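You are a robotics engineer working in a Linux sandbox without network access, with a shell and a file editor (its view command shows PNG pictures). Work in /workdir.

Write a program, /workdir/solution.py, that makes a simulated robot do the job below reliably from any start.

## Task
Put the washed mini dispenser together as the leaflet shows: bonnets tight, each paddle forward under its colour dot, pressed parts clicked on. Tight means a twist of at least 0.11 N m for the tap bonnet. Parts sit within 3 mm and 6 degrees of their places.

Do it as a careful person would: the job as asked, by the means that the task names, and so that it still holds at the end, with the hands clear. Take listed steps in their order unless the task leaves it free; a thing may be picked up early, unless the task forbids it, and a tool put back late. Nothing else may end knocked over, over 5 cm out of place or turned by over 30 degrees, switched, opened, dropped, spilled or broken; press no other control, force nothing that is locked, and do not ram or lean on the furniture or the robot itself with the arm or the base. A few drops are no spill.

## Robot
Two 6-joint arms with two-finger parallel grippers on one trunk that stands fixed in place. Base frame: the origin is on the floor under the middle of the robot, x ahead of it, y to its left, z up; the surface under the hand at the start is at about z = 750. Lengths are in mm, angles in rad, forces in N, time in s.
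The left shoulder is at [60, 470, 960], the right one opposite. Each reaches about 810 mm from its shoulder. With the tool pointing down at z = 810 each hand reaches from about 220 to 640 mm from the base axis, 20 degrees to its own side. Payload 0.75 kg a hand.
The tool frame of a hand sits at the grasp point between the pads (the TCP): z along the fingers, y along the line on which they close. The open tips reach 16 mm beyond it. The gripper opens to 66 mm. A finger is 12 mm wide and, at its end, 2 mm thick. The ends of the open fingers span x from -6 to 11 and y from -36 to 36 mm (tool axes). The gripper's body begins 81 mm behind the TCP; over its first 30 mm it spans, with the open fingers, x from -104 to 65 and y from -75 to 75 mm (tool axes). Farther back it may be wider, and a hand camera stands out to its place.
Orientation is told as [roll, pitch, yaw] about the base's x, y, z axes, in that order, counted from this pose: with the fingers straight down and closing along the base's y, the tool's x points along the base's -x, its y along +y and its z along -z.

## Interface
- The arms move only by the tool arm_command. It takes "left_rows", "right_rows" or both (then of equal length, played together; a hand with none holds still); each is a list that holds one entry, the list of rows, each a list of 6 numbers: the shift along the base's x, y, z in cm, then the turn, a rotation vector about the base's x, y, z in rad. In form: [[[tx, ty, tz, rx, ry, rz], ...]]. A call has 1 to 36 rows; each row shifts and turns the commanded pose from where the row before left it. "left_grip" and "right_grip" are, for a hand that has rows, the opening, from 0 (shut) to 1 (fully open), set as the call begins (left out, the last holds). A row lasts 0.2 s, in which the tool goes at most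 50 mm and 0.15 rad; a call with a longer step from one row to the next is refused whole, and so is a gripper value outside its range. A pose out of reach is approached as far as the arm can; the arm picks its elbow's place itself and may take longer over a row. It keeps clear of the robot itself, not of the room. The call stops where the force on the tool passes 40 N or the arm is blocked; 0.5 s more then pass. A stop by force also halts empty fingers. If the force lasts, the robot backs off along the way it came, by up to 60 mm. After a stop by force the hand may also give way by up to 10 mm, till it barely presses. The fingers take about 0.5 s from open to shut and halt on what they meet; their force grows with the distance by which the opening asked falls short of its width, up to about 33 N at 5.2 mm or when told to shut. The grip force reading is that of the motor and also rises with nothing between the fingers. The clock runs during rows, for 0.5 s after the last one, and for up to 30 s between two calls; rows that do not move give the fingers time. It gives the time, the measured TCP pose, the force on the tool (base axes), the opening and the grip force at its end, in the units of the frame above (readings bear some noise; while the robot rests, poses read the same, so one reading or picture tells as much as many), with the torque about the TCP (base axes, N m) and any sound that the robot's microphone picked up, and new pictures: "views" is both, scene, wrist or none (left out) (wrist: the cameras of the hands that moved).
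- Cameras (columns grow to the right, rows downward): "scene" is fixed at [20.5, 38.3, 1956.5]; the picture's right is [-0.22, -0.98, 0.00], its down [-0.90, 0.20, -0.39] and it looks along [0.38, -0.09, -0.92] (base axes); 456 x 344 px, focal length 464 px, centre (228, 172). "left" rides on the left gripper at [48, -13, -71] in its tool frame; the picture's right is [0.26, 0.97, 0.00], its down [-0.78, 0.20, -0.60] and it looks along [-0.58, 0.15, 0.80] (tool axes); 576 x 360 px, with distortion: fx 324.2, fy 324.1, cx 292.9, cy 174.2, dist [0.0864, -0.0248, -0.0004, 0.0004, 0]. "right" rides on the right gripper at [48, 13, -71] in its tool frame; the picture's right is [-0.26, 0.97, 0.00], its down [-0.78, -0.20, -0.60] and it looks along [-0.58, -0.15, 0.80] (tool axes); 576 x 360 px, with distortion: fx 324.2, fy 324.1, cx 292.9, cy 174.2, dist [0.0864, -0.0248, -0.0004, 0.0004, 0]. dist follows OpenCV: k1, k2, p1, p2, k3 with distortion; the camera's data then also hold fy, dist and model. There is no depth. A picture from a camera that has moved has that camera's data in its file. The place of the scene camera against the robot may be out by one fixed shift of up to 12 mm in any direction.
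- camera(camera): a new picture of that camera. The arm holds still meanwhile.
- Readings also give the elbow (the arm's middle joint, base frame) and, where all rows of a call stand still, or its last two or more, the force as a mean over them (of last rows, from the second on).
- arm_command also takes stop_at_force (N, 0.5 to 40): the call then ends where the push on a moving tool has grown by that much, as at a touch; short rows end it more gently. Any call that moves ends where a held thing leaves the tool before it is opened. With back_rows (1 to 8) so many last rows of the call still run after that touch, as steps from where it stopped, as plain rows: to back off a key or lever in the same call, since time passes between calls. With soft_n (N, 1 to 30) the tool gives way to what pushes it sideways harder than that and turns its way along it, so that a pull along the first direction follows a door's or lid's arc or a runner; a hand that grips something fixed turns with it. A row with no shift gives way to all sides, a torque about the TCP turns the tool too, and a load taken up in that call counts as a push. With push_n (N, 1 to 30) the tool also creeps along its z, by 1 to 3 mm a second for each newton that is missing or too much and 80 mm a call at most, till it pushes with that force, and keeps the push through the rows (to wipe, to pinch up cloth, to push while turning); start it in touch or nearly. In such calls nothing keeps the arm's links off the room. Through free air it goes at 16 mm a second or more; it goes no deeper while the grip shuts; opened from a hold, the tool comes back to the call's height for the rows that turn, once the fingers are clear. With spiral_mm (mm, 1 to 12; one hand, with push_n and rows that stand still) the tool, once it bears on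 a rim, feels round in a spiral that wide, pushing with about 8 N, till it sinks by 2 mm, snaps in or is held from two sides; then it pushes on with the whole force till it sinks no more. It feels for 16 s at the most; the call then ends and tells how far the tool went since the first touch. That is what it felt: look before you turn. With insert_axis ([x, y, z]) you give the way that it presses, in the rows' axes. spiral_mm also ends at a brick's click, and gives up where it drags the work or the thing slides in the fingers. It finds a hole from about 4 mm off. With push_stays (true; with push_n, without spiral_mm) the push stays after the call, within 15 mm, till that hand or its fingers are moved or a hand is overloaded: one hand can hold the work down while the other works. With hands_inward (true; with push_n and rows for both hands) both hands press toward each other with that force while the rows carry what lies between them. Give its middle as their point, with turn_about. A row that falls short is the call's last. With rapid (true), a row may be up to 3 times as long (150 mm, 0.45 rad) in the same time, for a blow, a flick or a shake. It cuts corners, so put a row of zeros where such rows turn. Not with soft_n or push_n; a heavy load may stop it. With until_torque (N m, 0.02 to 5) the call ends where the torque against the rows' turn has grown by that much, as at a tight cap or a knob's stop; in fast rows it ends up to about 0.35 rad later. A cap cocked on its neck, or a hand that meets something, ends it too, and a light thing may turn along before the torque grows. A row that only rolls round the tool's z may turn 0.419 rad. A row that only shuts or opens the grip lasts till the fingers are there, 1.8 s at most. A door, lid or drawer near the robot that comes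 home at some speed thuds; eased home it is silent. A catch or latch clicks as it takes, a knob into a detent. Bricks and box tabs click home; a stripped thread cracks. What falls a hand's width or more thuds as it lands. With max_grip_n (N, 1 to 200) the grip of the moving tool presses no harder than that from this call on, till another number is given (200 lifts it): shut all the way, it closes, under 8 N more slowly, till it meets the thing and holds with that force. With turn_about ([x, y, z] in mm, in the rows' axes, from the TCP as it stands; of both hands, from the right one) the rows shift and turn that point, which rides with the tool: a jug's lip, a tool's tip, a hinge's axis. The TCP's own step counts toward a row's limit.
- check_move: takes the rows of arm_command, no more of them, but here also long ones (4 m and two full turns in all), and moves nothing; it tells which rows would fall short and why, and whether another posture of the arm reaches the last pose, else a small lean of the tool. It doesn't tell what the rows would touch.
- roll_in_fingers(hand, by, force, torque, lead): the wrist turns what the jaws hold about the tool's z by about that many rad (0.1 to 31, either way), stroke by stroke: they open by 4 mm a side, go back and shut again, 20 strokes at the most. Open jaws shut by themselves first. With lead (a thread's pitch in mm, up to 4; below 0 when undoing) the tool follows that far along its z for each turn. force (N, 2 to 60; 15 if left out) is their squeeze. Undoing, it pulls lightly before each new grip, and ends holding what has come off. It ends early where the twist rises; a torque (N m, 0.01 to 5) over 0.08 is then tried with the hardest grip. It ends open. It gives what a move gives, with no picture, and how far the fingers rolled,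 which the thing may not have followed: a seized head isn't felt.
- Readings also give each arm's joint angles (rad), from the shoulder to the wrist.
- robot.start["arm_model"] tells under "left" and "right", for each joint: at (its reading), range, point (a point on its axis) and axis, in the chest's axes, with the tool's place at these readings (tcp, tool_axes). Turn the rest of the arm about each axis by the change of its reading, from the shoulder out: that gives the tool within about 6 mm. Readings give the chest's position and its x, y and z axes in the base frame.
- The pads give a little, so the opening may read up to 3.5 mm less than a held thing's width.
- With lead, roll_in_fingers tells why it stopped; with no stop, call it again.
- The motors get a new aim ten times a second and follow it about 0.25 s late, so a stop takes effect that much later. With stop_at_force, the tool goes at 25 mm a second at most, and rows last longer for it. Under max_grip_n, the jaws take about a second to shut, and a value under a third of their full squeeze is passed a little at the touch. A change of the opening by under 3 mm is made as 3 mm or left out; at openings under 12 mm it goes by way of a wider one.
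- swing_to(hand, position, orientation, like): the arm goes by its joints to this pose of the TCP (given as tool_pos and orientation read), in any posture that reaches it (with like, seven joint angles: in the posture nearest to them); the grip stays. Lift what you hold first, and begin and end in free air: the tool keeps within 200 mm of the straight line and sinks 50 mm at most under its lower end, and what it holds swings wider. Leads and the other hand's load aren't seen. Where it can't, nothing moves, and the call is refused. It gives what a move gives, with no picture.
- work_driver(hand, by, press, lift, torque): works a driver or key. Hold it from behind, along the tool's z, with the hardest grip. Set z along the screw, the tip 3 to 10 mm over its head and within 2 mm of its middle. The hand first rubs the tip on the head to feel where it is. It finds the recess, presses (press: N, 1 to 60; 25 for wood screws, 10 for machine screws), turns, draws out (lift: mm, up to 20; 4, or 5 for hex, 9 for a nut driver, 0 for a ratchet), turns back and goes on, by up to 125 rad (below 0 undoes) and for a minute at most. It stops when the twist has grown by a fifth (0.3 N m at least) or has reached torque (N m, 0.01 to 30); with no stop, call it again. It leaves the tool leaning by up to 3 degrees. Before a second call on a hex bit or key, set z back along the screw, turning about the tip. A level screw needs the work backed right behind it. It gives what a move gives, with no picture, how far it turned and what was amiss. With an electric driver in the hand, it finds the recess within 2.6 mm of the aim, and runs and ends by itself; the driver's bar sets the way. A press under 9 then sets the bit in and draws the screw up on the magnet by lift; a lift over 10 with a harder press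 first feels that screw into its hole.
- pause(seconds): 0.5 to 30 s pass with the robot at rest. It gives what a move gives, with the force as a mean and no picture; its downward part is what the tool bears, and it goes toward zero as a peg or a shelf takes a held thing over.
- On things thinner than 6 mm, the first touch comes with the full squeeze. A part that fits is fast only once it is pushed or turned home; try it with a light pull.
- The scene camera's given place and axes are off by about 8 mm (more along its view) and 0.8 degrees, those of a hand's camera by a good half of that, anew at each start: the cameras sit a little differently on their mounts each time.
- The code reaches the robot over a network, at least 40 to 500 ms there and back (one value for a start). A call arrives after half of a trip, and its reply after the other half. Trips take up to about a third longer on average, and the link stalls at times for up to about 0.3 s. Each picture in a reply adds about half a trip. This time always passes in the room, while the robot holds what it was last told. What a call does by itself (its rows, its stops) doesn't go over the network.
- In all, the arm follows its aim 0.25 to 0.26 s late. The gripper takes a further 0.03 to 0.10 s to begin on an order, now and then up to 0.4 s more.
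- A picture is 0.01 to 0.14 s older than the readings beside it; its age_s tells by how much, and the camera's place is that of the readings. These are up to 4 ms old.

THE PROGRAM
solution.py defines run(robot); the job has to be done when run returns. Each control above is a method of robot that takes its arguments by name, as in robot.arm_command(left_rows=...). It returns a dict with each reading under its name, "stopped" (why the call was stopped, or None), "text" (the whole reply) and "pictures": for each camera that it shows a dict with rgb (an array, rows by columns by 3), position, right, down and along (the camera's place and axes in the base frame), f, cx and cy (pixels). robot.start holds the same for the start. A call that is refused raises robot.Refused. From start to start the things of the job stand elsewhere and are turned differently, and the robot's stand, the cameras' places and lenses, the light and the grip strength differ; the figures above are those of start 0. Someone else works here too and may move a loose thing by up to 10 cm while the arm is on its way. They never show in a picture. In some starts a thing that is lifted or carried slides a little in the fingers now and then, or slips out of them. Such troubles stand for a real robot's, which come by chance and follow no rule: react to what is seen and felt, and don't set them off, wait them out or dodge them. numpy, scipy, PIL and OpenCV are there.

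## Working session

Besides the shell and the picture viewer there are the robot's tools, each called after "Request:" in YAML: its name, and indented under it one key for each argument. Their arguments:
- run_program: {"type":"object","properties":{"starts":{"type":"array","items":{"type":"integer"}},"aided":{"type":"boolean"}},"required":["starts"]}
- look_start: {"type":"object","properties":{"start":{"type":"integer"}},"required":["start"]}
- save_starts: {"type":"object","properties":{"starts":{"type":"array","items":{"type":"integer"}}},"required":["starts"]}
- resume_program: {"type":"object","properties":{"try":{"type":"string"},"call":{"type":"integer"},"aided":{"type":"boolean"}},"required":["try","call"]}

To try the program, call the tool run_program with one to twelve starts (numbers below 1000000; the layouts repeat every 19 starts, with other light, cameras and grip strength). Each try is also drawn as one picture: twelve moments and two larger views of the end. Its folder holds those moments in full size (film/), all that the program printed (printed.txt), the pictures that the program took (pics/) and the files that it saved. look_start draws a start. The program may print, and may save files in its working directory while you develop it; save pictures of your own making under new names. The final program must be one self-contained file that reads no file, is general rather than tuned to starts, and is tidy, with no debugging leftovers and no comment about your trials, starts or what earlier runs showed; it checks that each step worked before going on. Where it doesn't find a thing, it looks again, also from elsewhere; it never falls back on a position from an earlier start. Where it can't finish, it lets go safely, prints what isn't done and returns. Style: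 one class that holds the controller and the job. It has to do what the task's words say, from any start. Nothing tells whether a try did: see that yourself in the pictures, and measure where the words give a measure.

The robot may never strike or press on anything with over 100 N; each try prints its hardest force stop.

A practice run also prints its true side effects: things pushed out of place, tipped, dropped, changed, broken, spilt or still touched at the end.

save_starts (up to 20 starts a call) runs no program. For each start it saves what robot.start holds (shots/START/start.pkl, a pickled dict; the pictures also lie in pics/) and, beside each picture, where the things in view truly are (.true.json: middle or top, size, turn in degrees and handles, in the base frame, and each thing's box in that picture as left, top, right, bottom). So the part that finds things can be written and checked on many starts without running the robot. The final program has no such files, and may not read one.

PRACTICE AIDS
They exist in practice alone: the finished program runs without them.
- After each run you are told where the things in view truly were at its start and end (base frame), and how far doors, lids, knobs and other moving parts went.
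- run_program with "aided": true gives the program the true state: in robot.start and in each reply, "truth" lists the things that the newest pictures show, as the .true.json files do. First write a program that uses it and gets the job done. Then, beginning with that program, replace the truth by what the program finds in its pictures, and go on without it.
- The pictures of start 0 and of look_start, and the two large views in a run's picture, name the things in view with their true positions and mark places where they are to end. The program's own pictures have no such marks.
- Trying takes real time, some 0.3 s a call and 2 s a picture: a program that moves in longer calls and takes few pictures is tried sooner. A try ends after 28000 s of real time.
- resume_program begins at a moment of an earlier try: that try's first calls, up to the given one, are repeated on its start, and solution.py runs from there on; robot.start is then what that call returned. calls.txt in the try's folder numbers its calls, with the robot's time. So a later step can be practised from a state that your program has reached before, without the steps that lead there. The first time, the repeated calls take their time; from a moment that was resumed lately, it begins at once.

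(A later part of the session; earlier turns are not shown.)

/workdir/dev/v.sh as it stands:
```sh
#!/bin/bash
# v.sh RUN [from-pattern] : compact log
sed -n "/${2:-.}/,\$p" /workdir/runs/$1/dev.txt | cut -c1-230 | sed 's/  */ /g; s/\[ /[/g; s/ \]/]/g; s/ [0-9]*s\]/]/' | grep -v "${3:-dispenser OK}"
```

```bash
cd /workdir && dev/v.sh 032_start107 "stroke 15 -0.2" "dispenser OK\|NO None\|route\|pic.*\(pan\|grille\|plunger\|spring\|collar\|spike\|filter\)" | cut -c1-290 | head -50; grep "stroke " runs/032_start101/dev.txt | sed 's/  */ /g; s/tilt 0 z \[[0-9., ]*\]//g' | cut -c1-250
```

```text
[513] stroke 15 -0.2 twist 0.05 off [1.01 -1.31 20.] <[436.0, -71.0, 923.0] yaw -120.0 tilt 0 z [910.0, 936.0]> <[526.0, -21.0, 870.0] yaw -89.0 tilt 0 z [750.0, 989.0]> F [7.6 10.2 6.1] w 31.6 q3 0.73 lag [4. 12. 12. 
[515] pic 114 right bonnet OK share 0.73 n 168 surprise 0.5 step [0.03 -0.01 -0.13 0.18 0.12 0.1]
[515] pic 114 right bonnet OK share 0.73 n 168 surprise 0.5 step [0.04 -0.01 -0.14 0.2 0.14 0.11]
[515] pic 114 right bonnet OK share 0.73 n 169 surprise 0.3 step [0.05 -0.02 -0.16 0.26 0.18 0.14]
[515] bonnet [-0.03 -0. 0.06 0.22 -0.07 0.]
[516] stroke 16 -0.4 twist 0.19 off [0.03 -1.14 19.46] <[436.0, -72.0, 923.0] yaw -120.0 tilt 0 z [910.0, 936.0]> <[526.0, -22.0, 870.0] yaw -89.0 tilt 0 z [750.0, 989.0]> F [3.4 7.1 -5.5] w 32.0 q3 0.77 lag [2. -6. 0. 
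[518] pic 115 right bonnet OK share 0.74 n 164 surprise 0.6 step [-0.01 -0.02 -0.02 0.21 0.16 0.12]
[518] pic 115 right bonnet OK share 0.73 n 164 surprise 0.5 step [-0.01 -0.02 -0.03 0.23 0.17 0.12]
[518] pic 115 right bonnet OK share 0.72 n 163 surprise 0.4 step [-0.01 -0.04 -0.06 0.31 0.2 0.15]
[518] bonnet [-0.01 -0.02 -0.01 0.26 -0.09 0.]
[519] stroke 17 -0.8 twist 0.08 off [0.74 -0.94 21.07] <[437.0, -73.0, 923.0] yaw -120.0 tilt 0 z [910.0, 936.0]> <[526.0, -22.0, 870.0] yaw -88.0 tilt 0 z [750.0, 989.0]> F [8.4 13. 8.2] w 31.6 q3 0.74 lag [5. 16. 7. 
[521] stroke 18 -0.9 twist 0.13 off [2.19 -3.47 21.26] <[437.0, -73.0, 923.0] yaw -120.0 tilt 0 z [910.0, 936.0]> <[526.0, -22.0, 870.0] yaw -88.0 tilt 0 z [750.0, 989.0]> F [-5.4 -5.3 -13.5] w 32.0 q3 0.78 lag [5. -2. 
[523] stroke 19 -1.4 twist 0.70 off [6.36 -7.85 19.71] <[437.0, -74.0, 923.0] yaw -119.0 tilt 0 z [910.0, 936.0]> <[526.0, -23.0, 870.0] yaw -88.0 tilt 0 z [750.0, 989.0]> F [-0.3 -1.8 -7.3] w 31.2 q3 0.79 lag [14. -1. -7. 
[525] pic 116 right bonnet OK share 0.73 n 166 surprise 0.6 step [-0.01 -0.01 -0.16 0.26 0.05 0.05]
[525] pic 116 right bonnet OK share 0.74 n 166 surprise 0.6 step [-0.02 -0.02 -0.19 0.31 0.05 0.05]
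[525] pic 116 right bonnet OK share 0.76 n 166 surprise 0.4 step [-0.02 -0.04 -0.24 0.43 0.05 0.04]
[525] bonnet [-0.03 -0.03 0.07 0.26 0.04 -0.]
[526] stroke 20 -1.8 twist 0.09 off [1.2 -1.11 19.92] <[437.0, -75.0, 923.0] yaw -119.0 tilt 0 z [910.0, 936.0]> <[526.0, -23.0, 870.0] yaw -88.0 tilt 0 z [750.0, 989.0]> F [-2.5 -0.3 0.5] w 31.6 q3 0.75 lag [7. 9. 
[528] stroke 21 -2.0 twist 0.20 off [1.73 -3.68 19.71] <[438.0, -76.0, 923.0] yaw -119.0 tilt 0 z [910.0, 936.0]> <[526.0, -24.0, 870.0] yaw -87.0 tilt 0 z [750.0, 989.0]> F [7.4 10.4 -0.8] w 32.0 q3 0.79 lag [7. -7. 4. 
[530] pic 117 right bonnet OK share 0.71 n 165 surprise 0.7 step [-0.16 -0.03 0.02 0.08 0.19 0.08]
[530] pic 117 right bonnet OK share 0.70 n 165 surprise 0.6 step [-0.17 -0.03 0. 0.1 0.16 0.09]
[530] pic 117 right bonnet OK share 0.72 n 165 surprise 0.3 step [-0.17 -0.04 -0.02 0.16 0.16 0.12]
[530] bonnet [0.02 -0.09 -0.02 0.15 -0.15 -0.]
[531] stroke 22 -2.4 twist 0.12 off [0.82 -1.52 19.91] <[438.0, -77.0, 923.0] yaw -119.0 tilt 0 z [910.0, 936.0]> <[526.0, -25.0, 870.0] yaw -87.0 tilt 0 z [750.0, 989.0]> F [-1.2 2.9 1.2] w 31.6 q3 0.76 lag [5. 9. 8. 
[533] stroke 23 -2.5 twist 0.51 off [7.05 -8.24 21.52] <[439.0, -78.0, 923.0] yaw -118.0 tilt 0 z [910.0, 936.0]> <[526.0, -25.0, 870.0] yaw -87.0 tilt 0 z [750.0, 989.0]> F [5.5 3.6 -5.2] w 31.2 q3 0.80 lag [16. -1. -2. 
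[535] pic 118 right bonnet OK share 0.71 n 165 surprise 0.8 step [-0.04 -0.09 -0.1 0.22 0.2 0.14]
[535] pic 118 right bonnet OK share 0.72 n 165 surprise 0.7 step [-0.04 -0.1 -0.13 0.27 0.2 0.15]
[535] pic 118 right bonnet OK share 0.70 n 166 surprise 0.5 step [-0.04 -0.11 -0.17 0.37 0.24 0.18]
[535] bonnet [-0.04 -0.06 -0.03 0.28 -0.13 0.]
[536] stroke 24 -3.0 twist 0.11 off [-0.16 -1.01 21.34] <[439.0, -79.0, 923.0] yaw -118.0 tilt 0 z [910.0, 936.0]> <[526.0, -26.0, 870.0] yaw -86.0 tilt 0 z [750.0, 989.0]> F [-11.4 -7.4 0.5] w 31.6 q3 0.77 lag [4. 12. 
[538] stroke 25 -3.1 twist 0.19 off [3.67 -4.96 22.17] <[440.0, -80.0, 923.0] yaw -118.0 tilt 0 z [910.0, 936.0]> <[527.0, -26.0, 870.0] yaw -86.0 tilt 0 z [750.0, 989.0]> F [6.7 7.4 -0.8] w 32.0 q3 0.81 lag [11. -2. 3. 
[542] pic 119 right bonnet OK share 0.82 n 147 surprise 1.7 step [0.08 0.02 -0.86 -0. -0.01 0.08]
[542] misfit bonnet [-0.2 -0.07 0.42 -0.02 -0.07 0.] <[440.0, -80.0, 923.0] yaw -118.0 tilt 0 z [910.0, 936.0]> <[527.0, -26.0, 870.0] yaw -86.0 tilt 0 z [750.0, 989.0]>
[542] strokes [('r', 11, 11.1), ('r', 17, 10.7), ('r', 16, 9.8), ('r', 15, 8.9), ('r', 14, 8.3), ('r', 14, 8.0), ('r', 14, 7.6), ('r', 14, 7.2), ('r', 14, 6.8), ('r', 9, 4.4), ('l', 0, -1.0), ('l', 0, -2.0), ('l', 0, -2.8), 
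[544] pic 120 right bonnet OK share 0.68 n 148 surprise 1.3 step [0.2 -0.05 -0.45 0.03 -0.04 0.03]
[544] pic 120 right bonnet OK share 0.68 n 148 surprise 1.0 step [0.22 -0.06 -0.45 0.01 -0.05 -0.01]
[544] pic 120 right bonnet OK share 0.70 n 148 surprise 0.4 step [0.22 -0.06 -0.52 0.05 -0.03 -0.02]
[544] bonnet [-0.28 -0.01 0.47 -0.02 -0. 0.]
[548] stroke 0 0.4 twist 0.08 off [2.07 -5.01 29.8] <[440.0, -80.0, 923.0] yaw -118.0 tilt 0 z [910.0, 936.0]> <[527.0, -26.0, 870.0] yaw -86.0 tilt 0 z [750.0, 989.0]> F [-5.6 -5.6 3.6] w 42.5 q3 0.78 lag [9. 30. 2. 1
[550] stroke 1 0.4 twist 0.04 off [1.69 -0.83 30.12] <[440.0, -81.0, 923.0] yaw -118.0 tilt 0 z [910.0, 936.0]> <[526.0, -26.0, 870.0] yaw -86.0 tilt 0 z [750.0, 989.0]> F [9.9 12.4 10.5] w 3.1 q3 0.80 lag [4. 2. 21. 
[553] pic 121 right bonnet OK share 0.68 n 139 surprise 1.1 step [-0.15 -0.44 0.18 0.02 0.17 0.15]
[553] misfit bonnet [-0.1 0.01 -0.18 -0.16 -0.12 0.] <[440.0, -81.0, 923.0] yaw -117.0 tilt 0 z [910.0, 936.0]> <[526.0, -26.0, 870.0] yaw -86.0 tilt 0 z [750.0, 989.0]>
[553] plan right bonnet lean 15 here 3.9 there 3.9 q [0.81 0.52 1.22 -0.03 1.16 -0.05]
[555] pic 122 right bonnet OK share 0.79 n 145 surprise 1.5 step [-0.2 0.94 -0.2 0.01 -0.04 -0.03]
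[559] at grasp [-0.63 1.73 0.4 0.81 0.29 -2.22]
[560] width 31.6 24.7
[562] pic 123 right bonnet OK share 0.72 n 152 surprise 0.4 step [-0. -0.08 0.17 -0.28 0.08 0.4]
[562] pic 123 right bonnet OK share 0.72 n 151 surprise 1.6 step [-0.07 -0.43 -0.11 4.09 -0.23 0.41]
[562] pic 123 right bonnet OK share 0.72 n 151 surprise 0.8 step [-0.04 -0.44 -0.08 4.09 -0.39 0.67]
[562] spin merit 3.883871049786525
[497 1799s] stroke 0 6.0 twist -0.05 off [-0.11 -1.19 16.4 ] <[484.0, -1.0, 929.0] yaw 32.0 > <[571.0, -54.0, 870.0] yaw -93.0 > F [ -7.3 -10.2 -1.7] w 42.9 q3 1.18 lag [ 4. 19. -2. -5. -1. 6.] Tz 0.0 
[499 1822s] stroke 1 6.0 twist -0.08 off [ 1.12 0.51 23.54] <[484.0, -1.0, 929.0] yaw -24.0 > <[571.0, -54.0, 870.0] yaw -93.0 > F [ -6.3 -11.9 -0.1] w 32.2 q3 0.90 lag [ 5. 27. 4. -3. 3. 9.] Tz 0.13 
[501 1845s] stroke 2 5.7 twist -0.06 off [ 0.44 -0.09 23.85] <[484.0, -1.0, 928.0] yaw -79.0 > <[571.0, -54.0, 870.0] yaw -93.0 > F [ -7.5 -12.1 2.6] w 32.0 q3 0.91 lag [ 5. 34. -7. -3. 9. 9.] Tz 0.1 
[503 1869s] stroke 3 5.4 twist -0.08 off [ 0.67 -0.03 23.07] <[484.0, -1.0, 928.0] yaw -133.0 > <[571.0, -54.0, 870.0] yaw -93.0 > F [ -7.3 -12.9 1.4] w 31.5 q3 0.91 lag [ 5. 32. -5. -3. 8. 8.] Tz 0.08 
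[506 1901s] stroke 4 5.1 twist -0.03 off [-0.09 0.4 23.13] <[484.0, -1.0, 928.0] yaw 171.0 > <[571.0, -54.0, 870.0] yaw -94.0 > F [ -7.8 -11.3 0.7] w 31.2 q3 0.91 lag [ 5. 37. -11. -7. 13. 6.] Tz 0.12 
[508 1924s] stroke 5 4.8 twist -0.01 off [-0.61 0.44 21.64] <[484.0, -1.0, 927.0] yaw 113.0 > <[571.0, -54.0, 870.0] yaw -94.0 > F [ -7. -11.8 2. ] w 31.5 q3 0.92 lag [ 5. 36. -14. -9. 16. 7.] Tz 0.14 
[510 1952s] stroke 6 4.4 twist -0.04 off [ 0.16 1. 21.95] <[484.0, -1.0, 927.0] yaw 53.0 > <[571.0, -54.0, 870.0] yaw -94.0 > F [ -7. -11.2 1.4] w 31.7 q3 0.90 lag [ 5. 29. 1. -9. 6. 10.] Tz 0.11 
[512 1978s] stroke 7 4.1 twist -0.06 off [ 0.3 0.73 21.76] <[484.0, -1.0, 927.0] yaw -5.0 > <[571.0, -54.0, 870.0] yaw -94.0 > F [ -7.3 -12.3 1.1] w 31.7 q3 0.90 lag [ 5. 31. -1. -7. 7. 9.] Tz 0.1 
[515 2004s] stroke 8 3.8 twist 0.03 off [ 1.28 -0.03 22.11] <[484.0, -1.0, 926.0] yaw -62.0 > <[571.0, -54.0, 870.0] yaw -94.0 > F [ -8.7 -12.3 2.4] w 32.0 q3 0.90 lag [ 6. 32. -3. -4. 8. 7.] Tz 0.16 
[517 2032s] stroke 9 3.5 twist -0.03 off [ 0.52 0.09 21.37] <[484.0, -1.0, 926.0] yaw -119.0 > <[571.0, -54.0, 870.0] yaw -94.0 > F [ -8.3 -13.2 1.4] w 32.2 q3 0.91 lag [ 5. 33. -6. -4. 9. -1.] Tz 0.13 
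[519 2062s] stroke 10 3.2 twist -0.00 off [ 1.68 0.33 21.43] <[484.0, -1.0, 926.0] yaw -176.0 > <[571.0, -54.0, 870.0] yaw -93.0 > F [-5.6 -9.6 2. ] w 32.2 q3 0.92 lag [ 6. 37. -15. 0. 22. 6.] Tz 0.13 
[521 2090s] stroke 11 2.9 twist 0.10 off [ 1.31 0.13 20.99] <[484.0, -1.0, 926.0] yaw 128.0 > <[571.0, -54.0, 870.0] yaw -94.0 > F [ -6.6 -10.1 1.2] w 32.0 q3 0.92 lag [ 6. 40. -21. 0. 26. 6.] Tz 0.1 
[524 2114s] stroke 12 2.6 twist -0.01 off [-0.16 0.65 21.28] <[484.0, -1.0, 925.0] yaw 104.0 > <[571.0, -54.0, 870.0] yaw -94.0 > F [-5. -7. 5.] w 32.0 q3 1.19 lag [ 4. 34. -8. -10. 14. 11.] Tz -0.03 
[526 2142s] stroke 13 2.4 twist 0.09 off [ 0.62 0.44 18.54] <[484.0, -1.0, 925.0] yaw 48.0 > <[571.0, -54.0, 870.0] yaw -94.0 > F [-4.1 -7.1 3. ] w 31.2 q3 0.92 lag [ 5. 33. -12. -2. 18. 6.] Tz 0.13 
[528 2174s] stroke 14 2.1 twist -0.01 off [ 0.49 0.39 20.03] <[484.0, -1.0, 925.0] yaw -9.0 > <[571.0, -54.0, 870.0] yaw -94.0 > F [ -7.7 -11.6 1.6] w 31.5 q3 0.92 lag [ 5. 37. -15. -2. 19. 7.] Tz 0.12 
[530 2200s] stroke 15 1.8 twist -0.05 off [-0. 0.15 19.33] <[484.0, 0.0, 924.0] yaw -66.0 > <[571.0, -54.0, 870.0] yaw -94.0 > F [ -8.9 -13.3 1.8] w 31.7 q3 0.92 lag [ 5. 35. -11. -5. 13. 3.] Tz 0.1 
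[533 2227s] stroke 16 1.5 twist -0.09 off [ 0.35 -0.05 18.77] <[484.0, 0.0, 924.0] yaw -123.0 > <[571.0, -54.0, 870.0] yaw -94.0 > F [ -5.5 -10. 0.2] w 32.0 q3 0.93 lag [ 6. 40. -19. -3. 21. 5.] Tz 0.11 
[535 2252s] stroke 17 1.2 twist 0.04 off [ 0.07 -0.11 19.14] <[484.0, 0.0, 924.0] yaw -180.0 > <[571.0, -54.0, 870.0] yaw -94.0 > F [-2.3 -3. 5. ] w 32.0 q3 0.93 lag [ 5. 39. -17. -5. 18. -0.] Tz 0.03 
[537 2275s] stroke 18 0.9 twist -0.13 off [ 0.77 -0.06 18.38] <[484.0, 0.0, 924.0] yaw 123.0 > <[571.0, -54.0, 870.0] yaw -94.0 > F [-1.9 -2.2 2.4] w 32.2 q3 0.93 lag [ 5. 37. -16. -1. 19. -5.] Tz 0.05 
[539 2299s] stroke 19 0.6 twist -0.05 off [ 0.35 -0.04 18.75] <[484.0, 0.0, 923.0] yaw 67.0 > <[571.0, -54.0, 870.0] yaw -94.0 > F [ -6.8 -10. 2.7] w 32.2 q3 0.93 lag [ 5. 40. -18. -3. 20. 3.] Tz 0.1 
[542 2330s] stroke 20 0.3 twist 0.28 off [ 0.01 0.05 17.33] <[484.0, 0.0, 923.0] yaw 31.0 > <[571.0, -54.0, 870.0] yaw -94.0 > F [ -6.3 -11.7 2.6] w 32.0 q3 0.93 lag [ 4. 40. -23. 1. 24. 20.] Tz 0.49 
[545 2357s] stroke 21 -0.0 twist 0.35 off [ 0.11 -0.79 16.1 ] <[484.0, 0.0, 923.0] yaw 31.0 > <[571.0, -54.0, 870.0] yaw -94.0 > F [-7.1 -9.5 1.4] w 32.0 q3 1.19 lag [ 6. 33. -13. -12. 16. 36.] Tz 0.4 
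[574 2460s] stroke 0 6.0 twist -0.01 off [-1.52 -1.34 17.1 ] <[478.0, -96.0, 929.0] yaw -146.0 > <[571.0, -54.0, 870.0] yaw -94.0 > F [-5.6 -4.8 -3.1] w 42.9 q3 0.69 lag [-0. -4. 10. -0. -8. 4.] Tz -0.01 
[576 2486s] stroke 1 6.0 twist 0.07 off [ 0.46 -0.33 25.68] <[478.0, -97.0, 929.0] yaw 134.0 > <[571.0, -54.0, 870.0] yaw -93.0 > F [14.9 13.2 6. ] w 32.2 q3 0.72 lag [ 1. -10. 8. -0. -1. 2.] Tz 0.07 
[578 2516s] stroke 2 5.6 twist 0.00 off [ 0.67 -1.7 25.39] <[478.0, -97.0, 928.0] yaw 55.0 > <[571.0, -55.0, 870.0] yaw -93.0 > F [-1.4 -1. -5.3] w 32.0 q3 0.72 lag [ 3. -10. 10. -0. -7. 2.] Tz 0.0 
[580 2543s] stroke 3 5.1 twist 0.05 off [ 0.03 -1.73 21.66] <[478.0, -98.0, 928.0] yaw -26.0 > <[571.0, -55.0, 870.0] yaw -93.0 > F [17.3 14.8 4.1] w 31.5 q3 0.74 lag [ 3. -7. -7. -2. 6. 7.] Tz 0.05 
[583 2574s] stroke 4 4.7 twist 0.06 off [ 0.22 -1.02 24.46] <[478.0, -99.0, 927.0] yaw -105.0 > <[570.0, -55.0, 870.0] yaw -93.0 > F [ 7.2 7.3 -1.5] w 32.2 q3 0.75 lag [ 2. -6. 1. -2. 3. 4.] Tz 0.06 
[585 2602s] stroke 5 4.2 twist 0.01 off [-0.22 -0.86 23.79] <[478.0, -99.0, 927.0] yaw 176.0 > <[570.0, -55.0, 870.0] yaw -93.0 > F [-4.4 -2.2 -8.4] w 31.7 q3 0.74 lag [ 2. -10. 8. -4. -5. 9.] Tz 0.01 
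[587 2633s] stroke 6 3.8 twist 0.08 off [ 1.15 -1.66 24.39] <[478.0, -100.0, 926.0] yaw 94.0 > <[570.0, -56.0, 870.0] yaw -93.0 > F [12.4 11.8 6.6] w 31.5 q3 0.74 lag [ 4. -10. 12. -2. -7. 2.] Tz 0.08 
[589 2662s] stroke 7 3.3 twist 0.04 off [ 1.74 -3.22 22.6 ] <[478.0, -100.0, 926.0] yaw 14.0 > <[570.0, -56.0, 870.0] yaw -92.0 > F [13.2 13.7 5.2] w 32.2 q3 0.76 lag [ 6. -4. -3. -0. 4. 8.] Tz 0.04 
[592 2695s] stroke 8 2.9 twist -0.02 off [ 0.79 -1.69 22.52] <[478.0, -101.0, 925.0] yaw -64.0 > <[570.0, -57.0, 870.0] yaw -92.0 > F [-4.9 -3.3 -9. ] w 32.0 q3 0.76 lag [ 4. -11. 10. -4. -6. 6.] Tz -0.02 
[594 2726s] stroke 9 2.4 twist 0.05 off [ 0.92 -2.17 22.53] <[478.0, -102.0, 925.0] yaw -146.0 > <[570.0, -57.0, 870.0] yaw -92.0 > F [ 4.6 5. -0.2] w 31.5 q3 0.76 lag [ 5. -10. 12. -2. -9. 12.] Tz 0.05 
[596 2753s] stroke 10 2.0 twist 0.06 off [ 1.12 -2.73 20.64] <[478.0, -103.0, 925.0] yaw 134.0 > <[570.0, -57.0, 870.0] yaw -92.0 > F [ 1.8 1.9 -4.1] w 32.0 q3 0.77 lag [ 6. -9. 3. -2. -2. 10.] Tz 0.06 
[598 2783s] stroke 11 1.6 twist 0.04 off [ 1.81 -4.19 20.43] <[478.0, -103.0, 924.0] yaw 55.0 > <[570.0, -58.0, 870.0] yaw -92.0 > F [-1.7 -0.7 -4.5] w 32.0 q3 0.77 lag [ 8. -11. 8. -0. -9. 7.] Tz 0.04 
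[601 2823s] stroke 12 1.1 twist 0.02 off [ 1.45 -2.89 21.8 ] <[478.0, -105.0, 924.0] yaw -25.0 > <[569.0, -59.0, 870.0] yaw -91.0 > F [-1.4 -0.2 -5.3] w 31.5 q3 0.79 lag [ 7. -8. 7. -4. -4. 9.] Tz 0.02 
[603 2857s] stroke 13 0.7 twist 0.06 off [ 0.56 -3.72 20.92] <[478.0, -106.0, 923.0] yaw -106.0 > <[569.0, -59.0, 870.0] yaw -91.0 > F [12.9 10.9 4.5] w 32.2 q3 0.80 lag [ 7. -0. -7. -4. 1. 5.] Tz 0.06 
[605 2889s] stroke 14 0.2 twist 0.47 off [ 1.86 -5.31 17.7 ] <[478.0, -107.0, 923.0] yaw -143.0 > <[569.0, -60.0, 870.0] yaw -91.0 > F [ 6.1 4.1 -1.2] w 31.5 q3 0.81 lag [ 8. -2. -12. 3. 7. 38.] Tz 0.47 
[608 2916s] stroke 15 -0.2 twist 0.55 off [-1.89 -1.78 18. ] <[478.0, -107.0, 923.0] yaw -143.0 > <[569.0, -60.0, 870.0] yaw -90.0 > F [ 8.6 9.4 10.3] w 31.7 q3 0.81 lag [ 3. 16. -11. -9. 2. 41.] Tz 0.55 
```

```bash
cd /workdir; ls; wc -l src/*.py; ls dev; ls runs | tail -20
```

```text
dev
pics
runs
shots
solution.py
src
src_ctx3
src_ctx4
src_ctx6
src_ctx7
src_ctx8
src_ctx9
start0
tmp
  173 src/a_geo.py
  166 src/b_mod.py
  168 src/c_vis.py
  175 src/d_est.py
  247 src/e_mov.py
  165 src/f_fnd.py
  203 src/g_hnd.py
  261 src/h_job.py
 1558 total
b1.py
ba.py
ba0.pkl
ba11.pkl
c1.py
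cal0.pkl
cp.py
crop.py
d1.py
d2.py
d3.py
d4.py
d5.py
d6.py
d7.py
d8.py
dall.sh
devkit.py
dry.py
ed.py
edge.py
fing.py
g5.pkl
geo.py
k1.py
k2.py
k3.py
k4.py
k5.py
k6.py
k7.py
k8.py
k9.py
lag.py
lib0.py
load.py
m1.py
m10.py
m2.py
m3.py
m4.py
m5.py
m9.py
mk.sh
s1.py
s2.py
s3.py
s4.py
s5.pkl
sfit.py
sheet.py
t1.py
t10.py
t11.py
t12.py
t13.py
t14.py
t15.py
t16.py
t17.py
t18.py
t19.py
t2.py
t20.py
t21.py
t22.py
t3.py
t4.py
t5.py
t6.py
t7.py
t8.py
t9.py
tr.py
tt.py
v.sh
v4.pkl
x1.py
x10.py
x11.py
x12.py
x2.py
x3.py
x4.py
x5.py
x6.py
x7.py
x8.py
x9.py
xc.py
xr.sh
021_start3
021_start6
022_start3
023_start3
024_start3
025_start3
026_start3
027_start3
028_start3
029_start3
030_start3
031_start3
032_start100
032_start101
032_start102
032_start103
032_start104
032_start105
032_start106
032_start107
```

```bash
cd /workdir; cat src/a_geo.py src/b_mod.py
```

```text
"""Puts the washed mini dispenser together as its leaflet shows.

Lengths are in mm, angles in rad, forces in N. A pose is a 4 x 4 matrix; a step between two poses is a shift
and a rotation vector. The hand cameras match the outlines of simple models of all things. One Kalman filter
holds where the things are, how they sit in the fingers, and how far the arms and cameras are from their readings.
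"""
from itertools import product
from types import SimpleNamespace as Record

import cv2
import numpy as np
from numpy.linalg import inv, norm
from scipy.sparse.csgraph import dijkstra
from scipy.spatial import cKDTree
from scipy.spatial.transform import Rotation

DEG = np.pi / 180
UP = np.array([0.0, 0.0, 1.0])
TABLE = 750.0
TRAY_FLOOR = 754.0


# ---------------------------------------------------------------- poses and kinematics

SHOULDER = {"left": np.array([60.0, 470.0, 960.0]), "right": np.array([60.0, -470.0, 960.0])}
UPPER_ARM, ELBOW_SET, FOREARM, HAND = np.hypot(60, 300), np.arctan2(60, 300), 300.0, 200.0
JOINT_LOW = np.array([-2.9, -1.7, 0.42, -2.9, 0.3, -2.95])
JOINT_HIGH = np.array([2.9, 1.17, 2.9, 2.9, 2.15, 2.95])
WORK_LOW, WORK_HIGH = np.array([[-2.8, -1.6, 0.44, -0.95, 0.42, -2.6], [2.8, 1.15, 2.8, 0.95, 2.13, 2.6]])  # for fine work
SLIP = np.array([2.5, 3.5, 5, 3, 3.5, 3.5]) * 1e-3  # how unevenly each joint follows its command
AIM_DOUBT = np.array([2, 2, 2, 0.006, 0.006, 0.004])
FINE = [1, 0, 4]  # the three joints that shift the tool by a few centimetres most evenly
STIFFNESS = np.array([145, 235, 300, 80, 150, 60]) * 1e3  # N mm for each rad


def frame(position=(0, 0, 0), turn=(0, 0, 0)):
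    pose = np.eye(4)
    pose[:3, :3], pose[:3, 3] = cv2.Rodrigues(np.array(turn, float))[0], position
    return pose


def spun(angle):
    return frame(turn=(0, 0, angle))


def raised(pose, height):
    return frame((0, 0, height)) @ pose


def nudged(pose, step):
    """The pose shifted, and turned about its own origin."""
    result = frame(pose[:3, 3] + step[:3], step[3:])
    result[:3, :3] = result[:3, :3] @ pose[:3, :3]
    return result


def step_to(start, end):
    return np.r_[end[:3, 3] - start[:3, 3], Rotation.from_matrix(end[:3, :3] @ start[:3, :3].T).as_rotvec()]


def carried(pose, points):
    return np.asarray(points, float) @ pose[..., :3, :3].swapaxes(-1, -2) + (
        pose[:3, 3] if pose.ndim == 2 else pose[:, None, :3, 3])


def unit(vectors):
    return vectors / (norm(vectors, axis=-1, keepdims=True) + 1e-12)


def heading(vector):
    return np.arctan2(vector[1], vector[0])


def slopes(function, at, step=1e-5):
    """Jacobian by differences."""
    value = function(at)
    return np.stack([(function(at + change) - value) / step for change in np.eye(len(at)) * step], -1)


def forward(joints):
    """Tool poses and elbows, from the shoulder, for one row of joint angles or many."""
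    q = np.atleast_2d(joints)
    elbow = Rotation.from_euler("ZY", np.c_[q[:, 0], q[:, 1] + ELBOW_SET]).apply(UPPER_ARM * UP)
    forearm = Rotation.from_euler("ZY", np.c_[q[:, 0], q[:, 1] + q[:, 2]])
    tool = np.tile(np.eye(4), (len(q), 1, 1))
    tool[:, :3, :3] = (forearm * Rotation.from_euler("ZYZ", q[:, 3:])).as_matrix()
    tool[:, :3, 3] = elbow + forearm.apply(FOREARM * UP) + HAND * tool[:, :3, 2]
    return (tool, elbow) if np.ndim(joints) == 2 else (tool[0], elbow[0])


def inverse(tools):
    """Joint angles, elbow up, for one tool pose or many; a stretched arm where they are out of reach."""
    tool = np.reshape(tools, (-1, 4, 4))
    x, y, z = (tool[:, :3, 3] - HAND * tool[:, :3, 2]).T
    bend = np.arccos(np.clip((x * x + y * y + z * z - UPPER_ARM ** 2 - FOREARM ** 2) / (2 * UPPER_ARM * FOREARM), -1, 1))
    lean = np.arctan2(np.hypot(x, y), z) - np.arctan2(FOREARM * np.sin(bend), UPPER_ARM + FOREARM * np.cos(bend))
    forearm = Rotation.from_euler("ZY", np.c_[np.arctan2(y, x), lean + bend]).as_matrix()
    w = forearm.swapaxes(1, 2) @ tool[:, :3, :3]
    q = np.c_[np.arctan2(y, x), lean - ELBOW_SET, bend + ELBOW_SET, np.arctan2(w[:, 1, 2], w[:, 0, 2]),
              np.arccos(np.clip(w[:, 2, 2], -1, 1)), np.arctan2(w[:, 2, 1], -w[:, 2, 0])]
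    return q if np.ndim(tools) == 3 else q[0]


def command(joints, trend=0.0):
    """The command that brings the joints to these angles against their weight and, turning that way, their friction."""
    fore = FOREARM * np.sin(joints[1] + joints[2])
    reach = UPPER_ARM * np.sin(joints[1] + ELBOW_SET) + fore
    sag = [0, 0.057 * reach - 3, 0.02 * fore, 0, 10 * np.sin(joints[1] + joints[2] + joints[4]), 0]
    return joints + (trend * np.array([2.6, 4.4 + 0.033 * reach, 7.8, 2.2, 3.5, 2.2]) - sag) / 1000


def tool_axes(azimuth, lean):
    """Fingers down, but leaning so that they point a little toward the azimuth; the camera trails behind."""
    return spun(azimuth) @ frame(turn=(0, np.pi - lean, 0))


# ---------------------------------------------------------------- models

def ring(radius, z, long=0.0, wide=0.0, sides=32):
    """A level circle, or a rectangle with round corners whose straight parts span +-long and +-wide."""
    angle = (np.arange(sides) + 0.5) * 2 * np.pi / sides
    c, s = np.cos(angle), np.sin(angle)
    radius = max(radius, 0.02) * (1 + (np.pi / sides) ** 2 / 3)
    return np.c_[radius * c + long * np.sign(c), radius * s + wide * np.sign(s), np.full(sides, float(z))]


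def loft(rings, pose=np.eye(4), marks=None, contour=True):
    """The skin over a run of rings: from the bottom outward, up the outside, and in again at the top.

    marks numbers the rings that show as edges (by default, those where the skin bends sharply); contour tells
    whether the solid's outline shows, too.
    """
    here = carried(pose, rings)
    along = np.roll(here, -1, 1)
    normal = unit(np.cross(along[1:] - here[:-1], here[1:] - along[:-1]))
    faces = np.concatenate([np.stack([here[:-1], along[:-1], along[1:]], 2),
                            np.stack([here[:-1], along[1:], here[1:]], 2)]).reshape(-1, 3, 3)
    rounds = np.stack([here[1:-1], along[1:-1], normal[1:], normal[:-1]], 2)
    seams = np.stack([here[:-1], here[1:], np.roll(normal, 1, 1), normal], 2)
    edges = np.concatenate([rounds, seams]).reshape(-1, 4, 3)
    sharp = (edges[:, 2] * edges[:, 3]).sum(1) < 0.8
    if marks is not None:
        sharp = np.isin(np.arange(len(edges)) // here.shape[1] + 1, marks)
    keep = (sharp | contour) & (norm(edges[:, 1] - edges[:, 0], axis=1) > 0.05)
    area = norm(np.cross(faces[:, 1] - faces[:, 0], faces[:, 2] - faces[:, 0]), axis=1)
    return Record(faces=faces[area > 0.1], edges=edges[keep], sharp=sharp[keep])


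def lathe(profile, at=(0, 0, 0), turn=(0, 0, 0), sides=32, **shown):
    """A solid of revolution, or a rounded box, from the arguments of its rings."""
    return loft([ring(*row, sides=sides) for row in profile], frame(at, turn), **shown)


def block(low, high, **shown):
    (x, y, z), middle = np.subtract(high, low) / 2, np.add(high, low) / 2
    return lathe([(0, -z), (0, -z, x, y), (0, z, x, y), (0, z)], middle, sides=4, **shown)


def surface(faces, spacing):
    """Points all over these triangles, about this far apart."""
    area = norm(np.cross(faces[:, 1] - faces[:, 0], faces[:, 2] - faces[:, 0]), axis=1) / 2
    random, count = np.random.default_rng(0), int(8 * area.sum() / spacing ** 2)
    points = np.einsum("ni,nij->nj", random.dirichlet([1, 1, 1], count),
                       faces[random.choice(len(faces), count, p=area / area.sum())])
    points = np.vstack([faces.reshape(-1, 3), points])
    return points[np.unique(np.round(points / spacing), axis=0, return_index=True)[1]]


def model(*solids, spacing=3.0):
    shape = Record(**{key: np.concatenate([vars(solid)[key] for solid in solids]) for key in vars(solids[0])})
    shape.points = surface(shape.faces, spacing)
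    shape.low, shape.high = shape.points.min(0), shape.points.max(0)
    return shape


def finger(width, side, grown=0.0):
    """One finger in the tool's frame, with the jaws this far apart."""
    tip = np.array([[-1, 0, 15.7], [8.8, 0, 15.7], [8.8, 2.1, 15.7], [-1, 2.1, 15.7]])
    root = np.array([[-29, 7.6, -62], [20, 7.6, -62], [24.5, 35.5, -62], [-29, 35.5, -62]])
    back = root - [0, 0, 19]
    rings = np.array([np.tile(back.mean(0), (4, 1)), back, root, tip, np.tile(tip.mean(0), (4, 1))])
    rings = (rings + grown * np.array([[-1, -1, 1], [1, -1, 1], [1, 1, 1], [-1, 1, 1]]) + [0, width / 2, 0]) * [1, side, 1]
    return loft(rings[:, ::side])


def finger_edges(width):
    """The edges of the fingers that stand out against the room, as a model."""
    lines = np.array([[[-1.5, 0.14, 14.3], [-17, 4.36, -28.6]], [[0.5, 0, 15.7], [7.3, 0, 15.7]],
                      [[9.1, 2.7, 14.3], [14.9, 15.1, -14.6]]]) + [0, width / 2, 0]
    lines = np.concatenate([lines, lines * [1, -1, 1]])
    edges = np.concatenate([lines, np.tile([0.0, 0.0, -1.0], (6, 2, 1))], 1)
    return Record(faces=np.zeros((0, 3, 3)), edges=edges, sharp=np.ones(6, bool))


FACING = (0, -np.pi / 2, 0)  # turns a solid's axis toward the front of the dispenser
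TANK = np.array([39.5, 0.0, 229.0])
PEG = np.array([39.5, 0.0, 164.5])
BOSS = np.array([99.0, -75.7, 238.8])
TAPS = {"red": np.array([-90.8, 48.15, 167.9]), "blue": np.array([-90.8, -48.15, 167.9])}
DOTS = {colour: np.array([-45.0, tap[1], 206.2]) for colour, tap in TAPS.items()}
UNSEEN = {"marks": (), "contour": False}


def line(start, end, normal):
    """A lone edge that shows from one side."""
    return Record(faces=np.zeros((0, 3, 3)), edges=np.array([[start, end, normal, normal]], float), sharp=np.ones(1, bool))


def dispenser_model():
    """Its origin is on the table under its middle; x runs from its front to its back."""
    solids = [
        lathe([(0, 0), (24, 0, 60, 76), (24, 223, 60, 76), (17, 229, 61, 76), (61.8, 229), (61.8, 160), (54, 152),
               (6.2, 152), (6.2, PEG[2]), (0, PEG[2])], TANK * [1, 1, 0], sides=64, marks=(4,), contour=False),
        lathe([(0, -9), (4.4, -9), (4.4, 0), (0, 0)], BOSS, **UNSEEN),
        block((-125.5, -83, 0), (-44, 83, 7), **UNSEEN), block((-60, -86, 0), (-44, 86, 30), **UNSEEN),
        line((-44.6, -69, 183.3), (-44.6, 69, 183.3), (-1, 0, 0))]
    for tap, dot in zip(TAPS.values(), DOTS.values()):
        side = np.sign(tap[1])
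        solids += [
            lathe([(0, -52), (4.5, -52), (6, -39), (13.1, -35), (13.1, 0), (9.6, 0), (9.6, -18), (0, -18)], tap,
                  marks=(5,), contour=False),
            lathe([(13.12, -32), (13.12, -19.2), (13.12, -1)], tap, marks=(1,)),
            line((-44.6, side * 70.45, 120), (-44.6, side * 70.45, 182), (-1, 0, 0)),
            lathe([(0, 0), (15, 0), (15, 3), (9, 3), (9, 36), (0, 36)], (-44, tap[1], 142), FACING, **UNSEEN),
            lathe([(0, -0.3), (6.95, -0.3), (6.95, 0), (0, 0)], dot, FACING, marks=(2,), contour=False),
            block((-123, side * 79.7 - 3, 0), (-60, side * 79.7 + 3, 16), **UNSEEN)]
    return model(*solids, spacing=4.0)


def surroundings_model():
    """Room to keep out of, behind the trays, in the dispenser's frame."""
    leaning = [[(135, y, 0), (290, y, 0), (290, y, 280), (275, y, 280)] for y in (-120, -620)]
    return model(loft(np.array(leaning), **UNSEEN), block((235, -120, 0), (245, 620, 450), **UNSEEN), spacing=12.0)


def paddle_model():
    """The hub stands on the origin and the blade slopes down along -x."""
    half = np.array([(-8.3, 7.0), (-24.7, 13.8), (-41.7, 13.7), (-46, 10.6), (-47.9, 6.3)])
    rim = np.r_[half, half[::-1] * [1, -1]]
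    top = np.c_[rim, 20.05 + 0.347 * rim[:, 0]]
    low = top - 3 * UP
    blade = loft(np.array([np.tile(low.mean(0), (10, 1)), low, top, np.tile(top.mean(0), (10, 1))]), marks=(2,), contour=False)
    return model(lathe([(0, 0.2), (8.9, 0.2), (8.9, 17.35), (6.5, 19.9), (0, 19.9)], marks=(3,)), blade, spacing=2.0)


def kind(shape, tint, probes, hold, width, turns=0, floor=0.0, squash=1.0, grain=1e-4):
    """A kind of part.

    tint is its colour, as the logs of red and blue over green; probes are points where that and its grain show.
    hold is the point that the fingertips pinch, and width how thick the part is there. turns tells how many times it looks the
    same in a full turn (0 for round ones), floor how high it lies over a tray, and squash how a grip flattens it.
    """
    edges = shape.edges * ([[1, squash, 1]] * 2 + [[squash, 1, squash]] * 2)
    pinched = Record(**{**vars(shape), "faces": shape.faces * [1, squash, 1], "edges": edges})
    return Record(shape=shape, pinched=pinched, tint=np.array(tint), probes=np.array(probes, float), hold=np.array(hold, float),
                  width=width, turns=turns, floor=floor, grain=grain)


def upright(*heights):
    return [(0, 0, z) for z in heights]


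KINDS = {
    "baffle": kind(
        model(lathe([(0, 17.4), (47.6, 17.4), (47.6, 19.8), (9, 19.8), (9, 34), (8, 35), (0, 35)], sides=48, marks=(3, 5)),
              lathe([(0, 0), (43, 0), (43, 17.4), (0, 17.4)], **UNSEEN)),
        (-0.5, 0.42), ring(36, 20, sides=8), (0, 0, 28.5), 18.0, floor=-1.0),
    "collar": kind(
        model(lathe([(0, 0.5), (32.5, 0.5), (58, 30), (58, 39.6), (77.8, 39.6), (77.8, 41.9), (74.6, 47.1), (59.8, 47.9),
                     (56.2, 44.3), (55.3, 31), (30.9, 4.2), (9.8, 4.2), (9.8, 21.2), (0, 21.2)], sides=48, marks=(7, 9, 10, 12))),
        (0, 0), np.r_[ring(67, 47, sides=8), upright(21)], (0, 0, 15), 19.6),
    "spike": kind(
        model(lathe([(0, 0.5), (13.5, 0.5), (13.5, 15.9), (12.2, 16.9), (8.55, 16.9), (8.55, 27), (7.45, 33), (4.8, 37.5),
                     (2.5, 39), (0, 39)], marks=(2, 3, 4)), spacing=2.0),
        (0.04, -0.15), upright(8, 15, 22, 30), (0, 0, 24), 17.1),
    "filter": kind(
        model(lathe([(0, 0.2), (10, 0.2), (10, 18.5), (8.5, 19.6), (6.55, 19.9), (0, 19.9)], marks=(4,)), spacing=2.0),
        (-0.52, -0.46), ring(8, 3, sides=6), (0, 0, 14), 20.0),
    "pan": kind(
        model(lathe([(0, 1), (6, 1, 21.4, 67.6), (7.5, 3, 21.4, 67.6), (7.5, 23.6, 21.4, 67.6), (4.75, 23.6, 21.4, 67.6),
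                     (4.75, 4, 21.4, 67.6), (0, 4)], sides=16, marks=(4,)),
              *[line((-23, side * 65.5, 18.5), (23, side * 65.5, 18.5), (0, -side, 0.1)) for side in (1, -1)]),
        (0, 0), ring(0, 15, 14, 58, sides=4).tolist() + upright(15), (27.5, 0, 15), 2.8, turns=2),
    "grille": kind(
        model(block((-24.3, -70.2, 0.5), (24.3, 70.2, 3.8), marks=()), block((-20.4, -3.7, 3.8), (20.4, 3.7, 13.5), marks=(2,))),
        (-0.03, 0.05), ring(0, 3, 22, 50, sides=4).tolist() + upright(10), (-14, 0, 10), 7.4, turns=2, floor=8.0),
    "plunger": kind(
        model(lathe([(0, 1), (8.1, 1), (8.9, 2), (8.9, 13.5), (8.1, 14.3), (3, 14.3), (3, 51.3), (2.3, 52), (0, 52)], marks=(5,)),
              spacing=2.0),
        (0.11, -0.42), upright(2, 4, 6), (0, 0, 42), 6.0, squash=0.7),
    "spring": kind(
        model(lathe([(0, 1.3), (6.05, 1.3), (6.05, 16.7), (4.7, 16.7), (4.7, 2), (0, 2)], marks=()), spacing=2.0),
        (-0.07, -0.02), np.r_[ring(4, 4, sides=4), ring(4, 13, sides=4)], (0, 0, 13), 13.0, grain=0.09),
    "bonnet": kind(
        model(lathe([(0, 0.4), (16.5, 0.4), (16.5, 24.7), (15.3, 26), (3.8, 26), (3.8, 10), (0, 10)], marks=(2, 4)), spacing=2.0),
        (0, 0), np.r_[ring(10, 26, sides=4), upright(5)], (0, 0, 17), 33.0),
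    "red paddle": kind(paddle_model(), (0.8, 0.09), [(0, 0, 15), (-20, 0, 13), (-40, 7, 7), (-40, -7, 7)], (0, 0, 13.5), 17.8, 1),
    "blue paddle": kind(paddle_model(), (-0.36, 0.52), [(0, 0, 15), (-20, 0, 13), (-40, 7, 7), (-40, -7, 7)], (0, 0, 13.5), 17.8, 1),
}


PINCH = np.array([3.5, 0.0, 13.0])  # where the fingertips meet a part, in the tool's frame
HUB = np.array([3.0, 0.0, 13.0])  # the same for a part that they turn
HEEL, TOE = np.array([7.0, 0.0, 15.7]), np.array([-1.0, 0.0, 15.7])  # where shut, leaning fingers press down and ahead
THREAD, PITCH = 6.0, 2.0  # how far a bonnet goes down its thread, and how far in a turn
STROKE_STEP = 8 * DEG
TIGHT = 0.17  # N m; the twist of a tight bonnet, with a margin
PUSHES = (6, 13, 18, 22, 26, 30)
SQUEEZE = {"spring": 8, "bonnet": 26}
LEANS = np.array([0, 8, 15, 21, 25, 28, 31, 34, 38, 45]) * DEG


# Views of the dispenser (spot, distance, slope, swing), and spots round it where its parts lie
VIEWS = {"right": [((-30, 0, 200), 250, 55, 15), ((-70, 0, 170), 220, 30, -45), ((-70, 0, 170), 220, 45, 15),
                   ((-70, 0, 150), 230, 60, -30)],
         "left": [((-30, 0, 200), 280, 40, 0), ((-70, 0, 170), 240, 30, 35), ((-70, 0, 170), 250, 50, -10)]}
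SPOTS = {"right": [(20, -290, 10), (-120, -230, 10), (-120, -370, 10), (-60, -300, 10), (20, -200, 10), (20, -390, 10),
                   (-170, -60, 0), (-170, 50, 0), (-60, -480, 0), (-180, -300, 0)],
         "left": [(-100, 270, 10), (-60, 390, 10), (50, 420, 10), (50, 270, 10), (-130, 400, 10), (120, 330, 10),
                  (-30, 500, 0), (-30, 180, 0), (-180, 200, 0)]}
TRAYS = model(block((-200, 143, 0), (110, 450, 12)), block((-205, -440, 0), (105, -128, 12)), spacing=6.0).points
TANK_REACH = 640.0  # how far from its shoulder the hand can work down in the tank


def opening(part):
    """How wide the fingers go down round a part."""
    return max(part.kind.width + 15, 24)


def hand_points(width):
    """Points on the fingers and on the rest of the hand, in the tool's frame."""
    fingers = FINGER_POINTS + [0, width / 2, 0]
    return np.vstack([fingers, fingers * [1, -1, 1], PALM_POINTS])


FINGER_POINTS = np.vstack([surface(finger(0, 1).faces, 7.0), [p for p in surface(finger(0, 1).faces, 3.0) if p[2] > -8]])
PALM_POINTS = model(block((-20, -75, -108), (28, 75, -81)), block((-104, -25, -140), (-20, 25, -84)),
                    block((-35, -28, -215), (25, 28, -108)), spacing=10.0).points
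CAMERA_POINTS = model(block((-8, -8, -17), (8, 8, 0)), spacing=6.0).points
```

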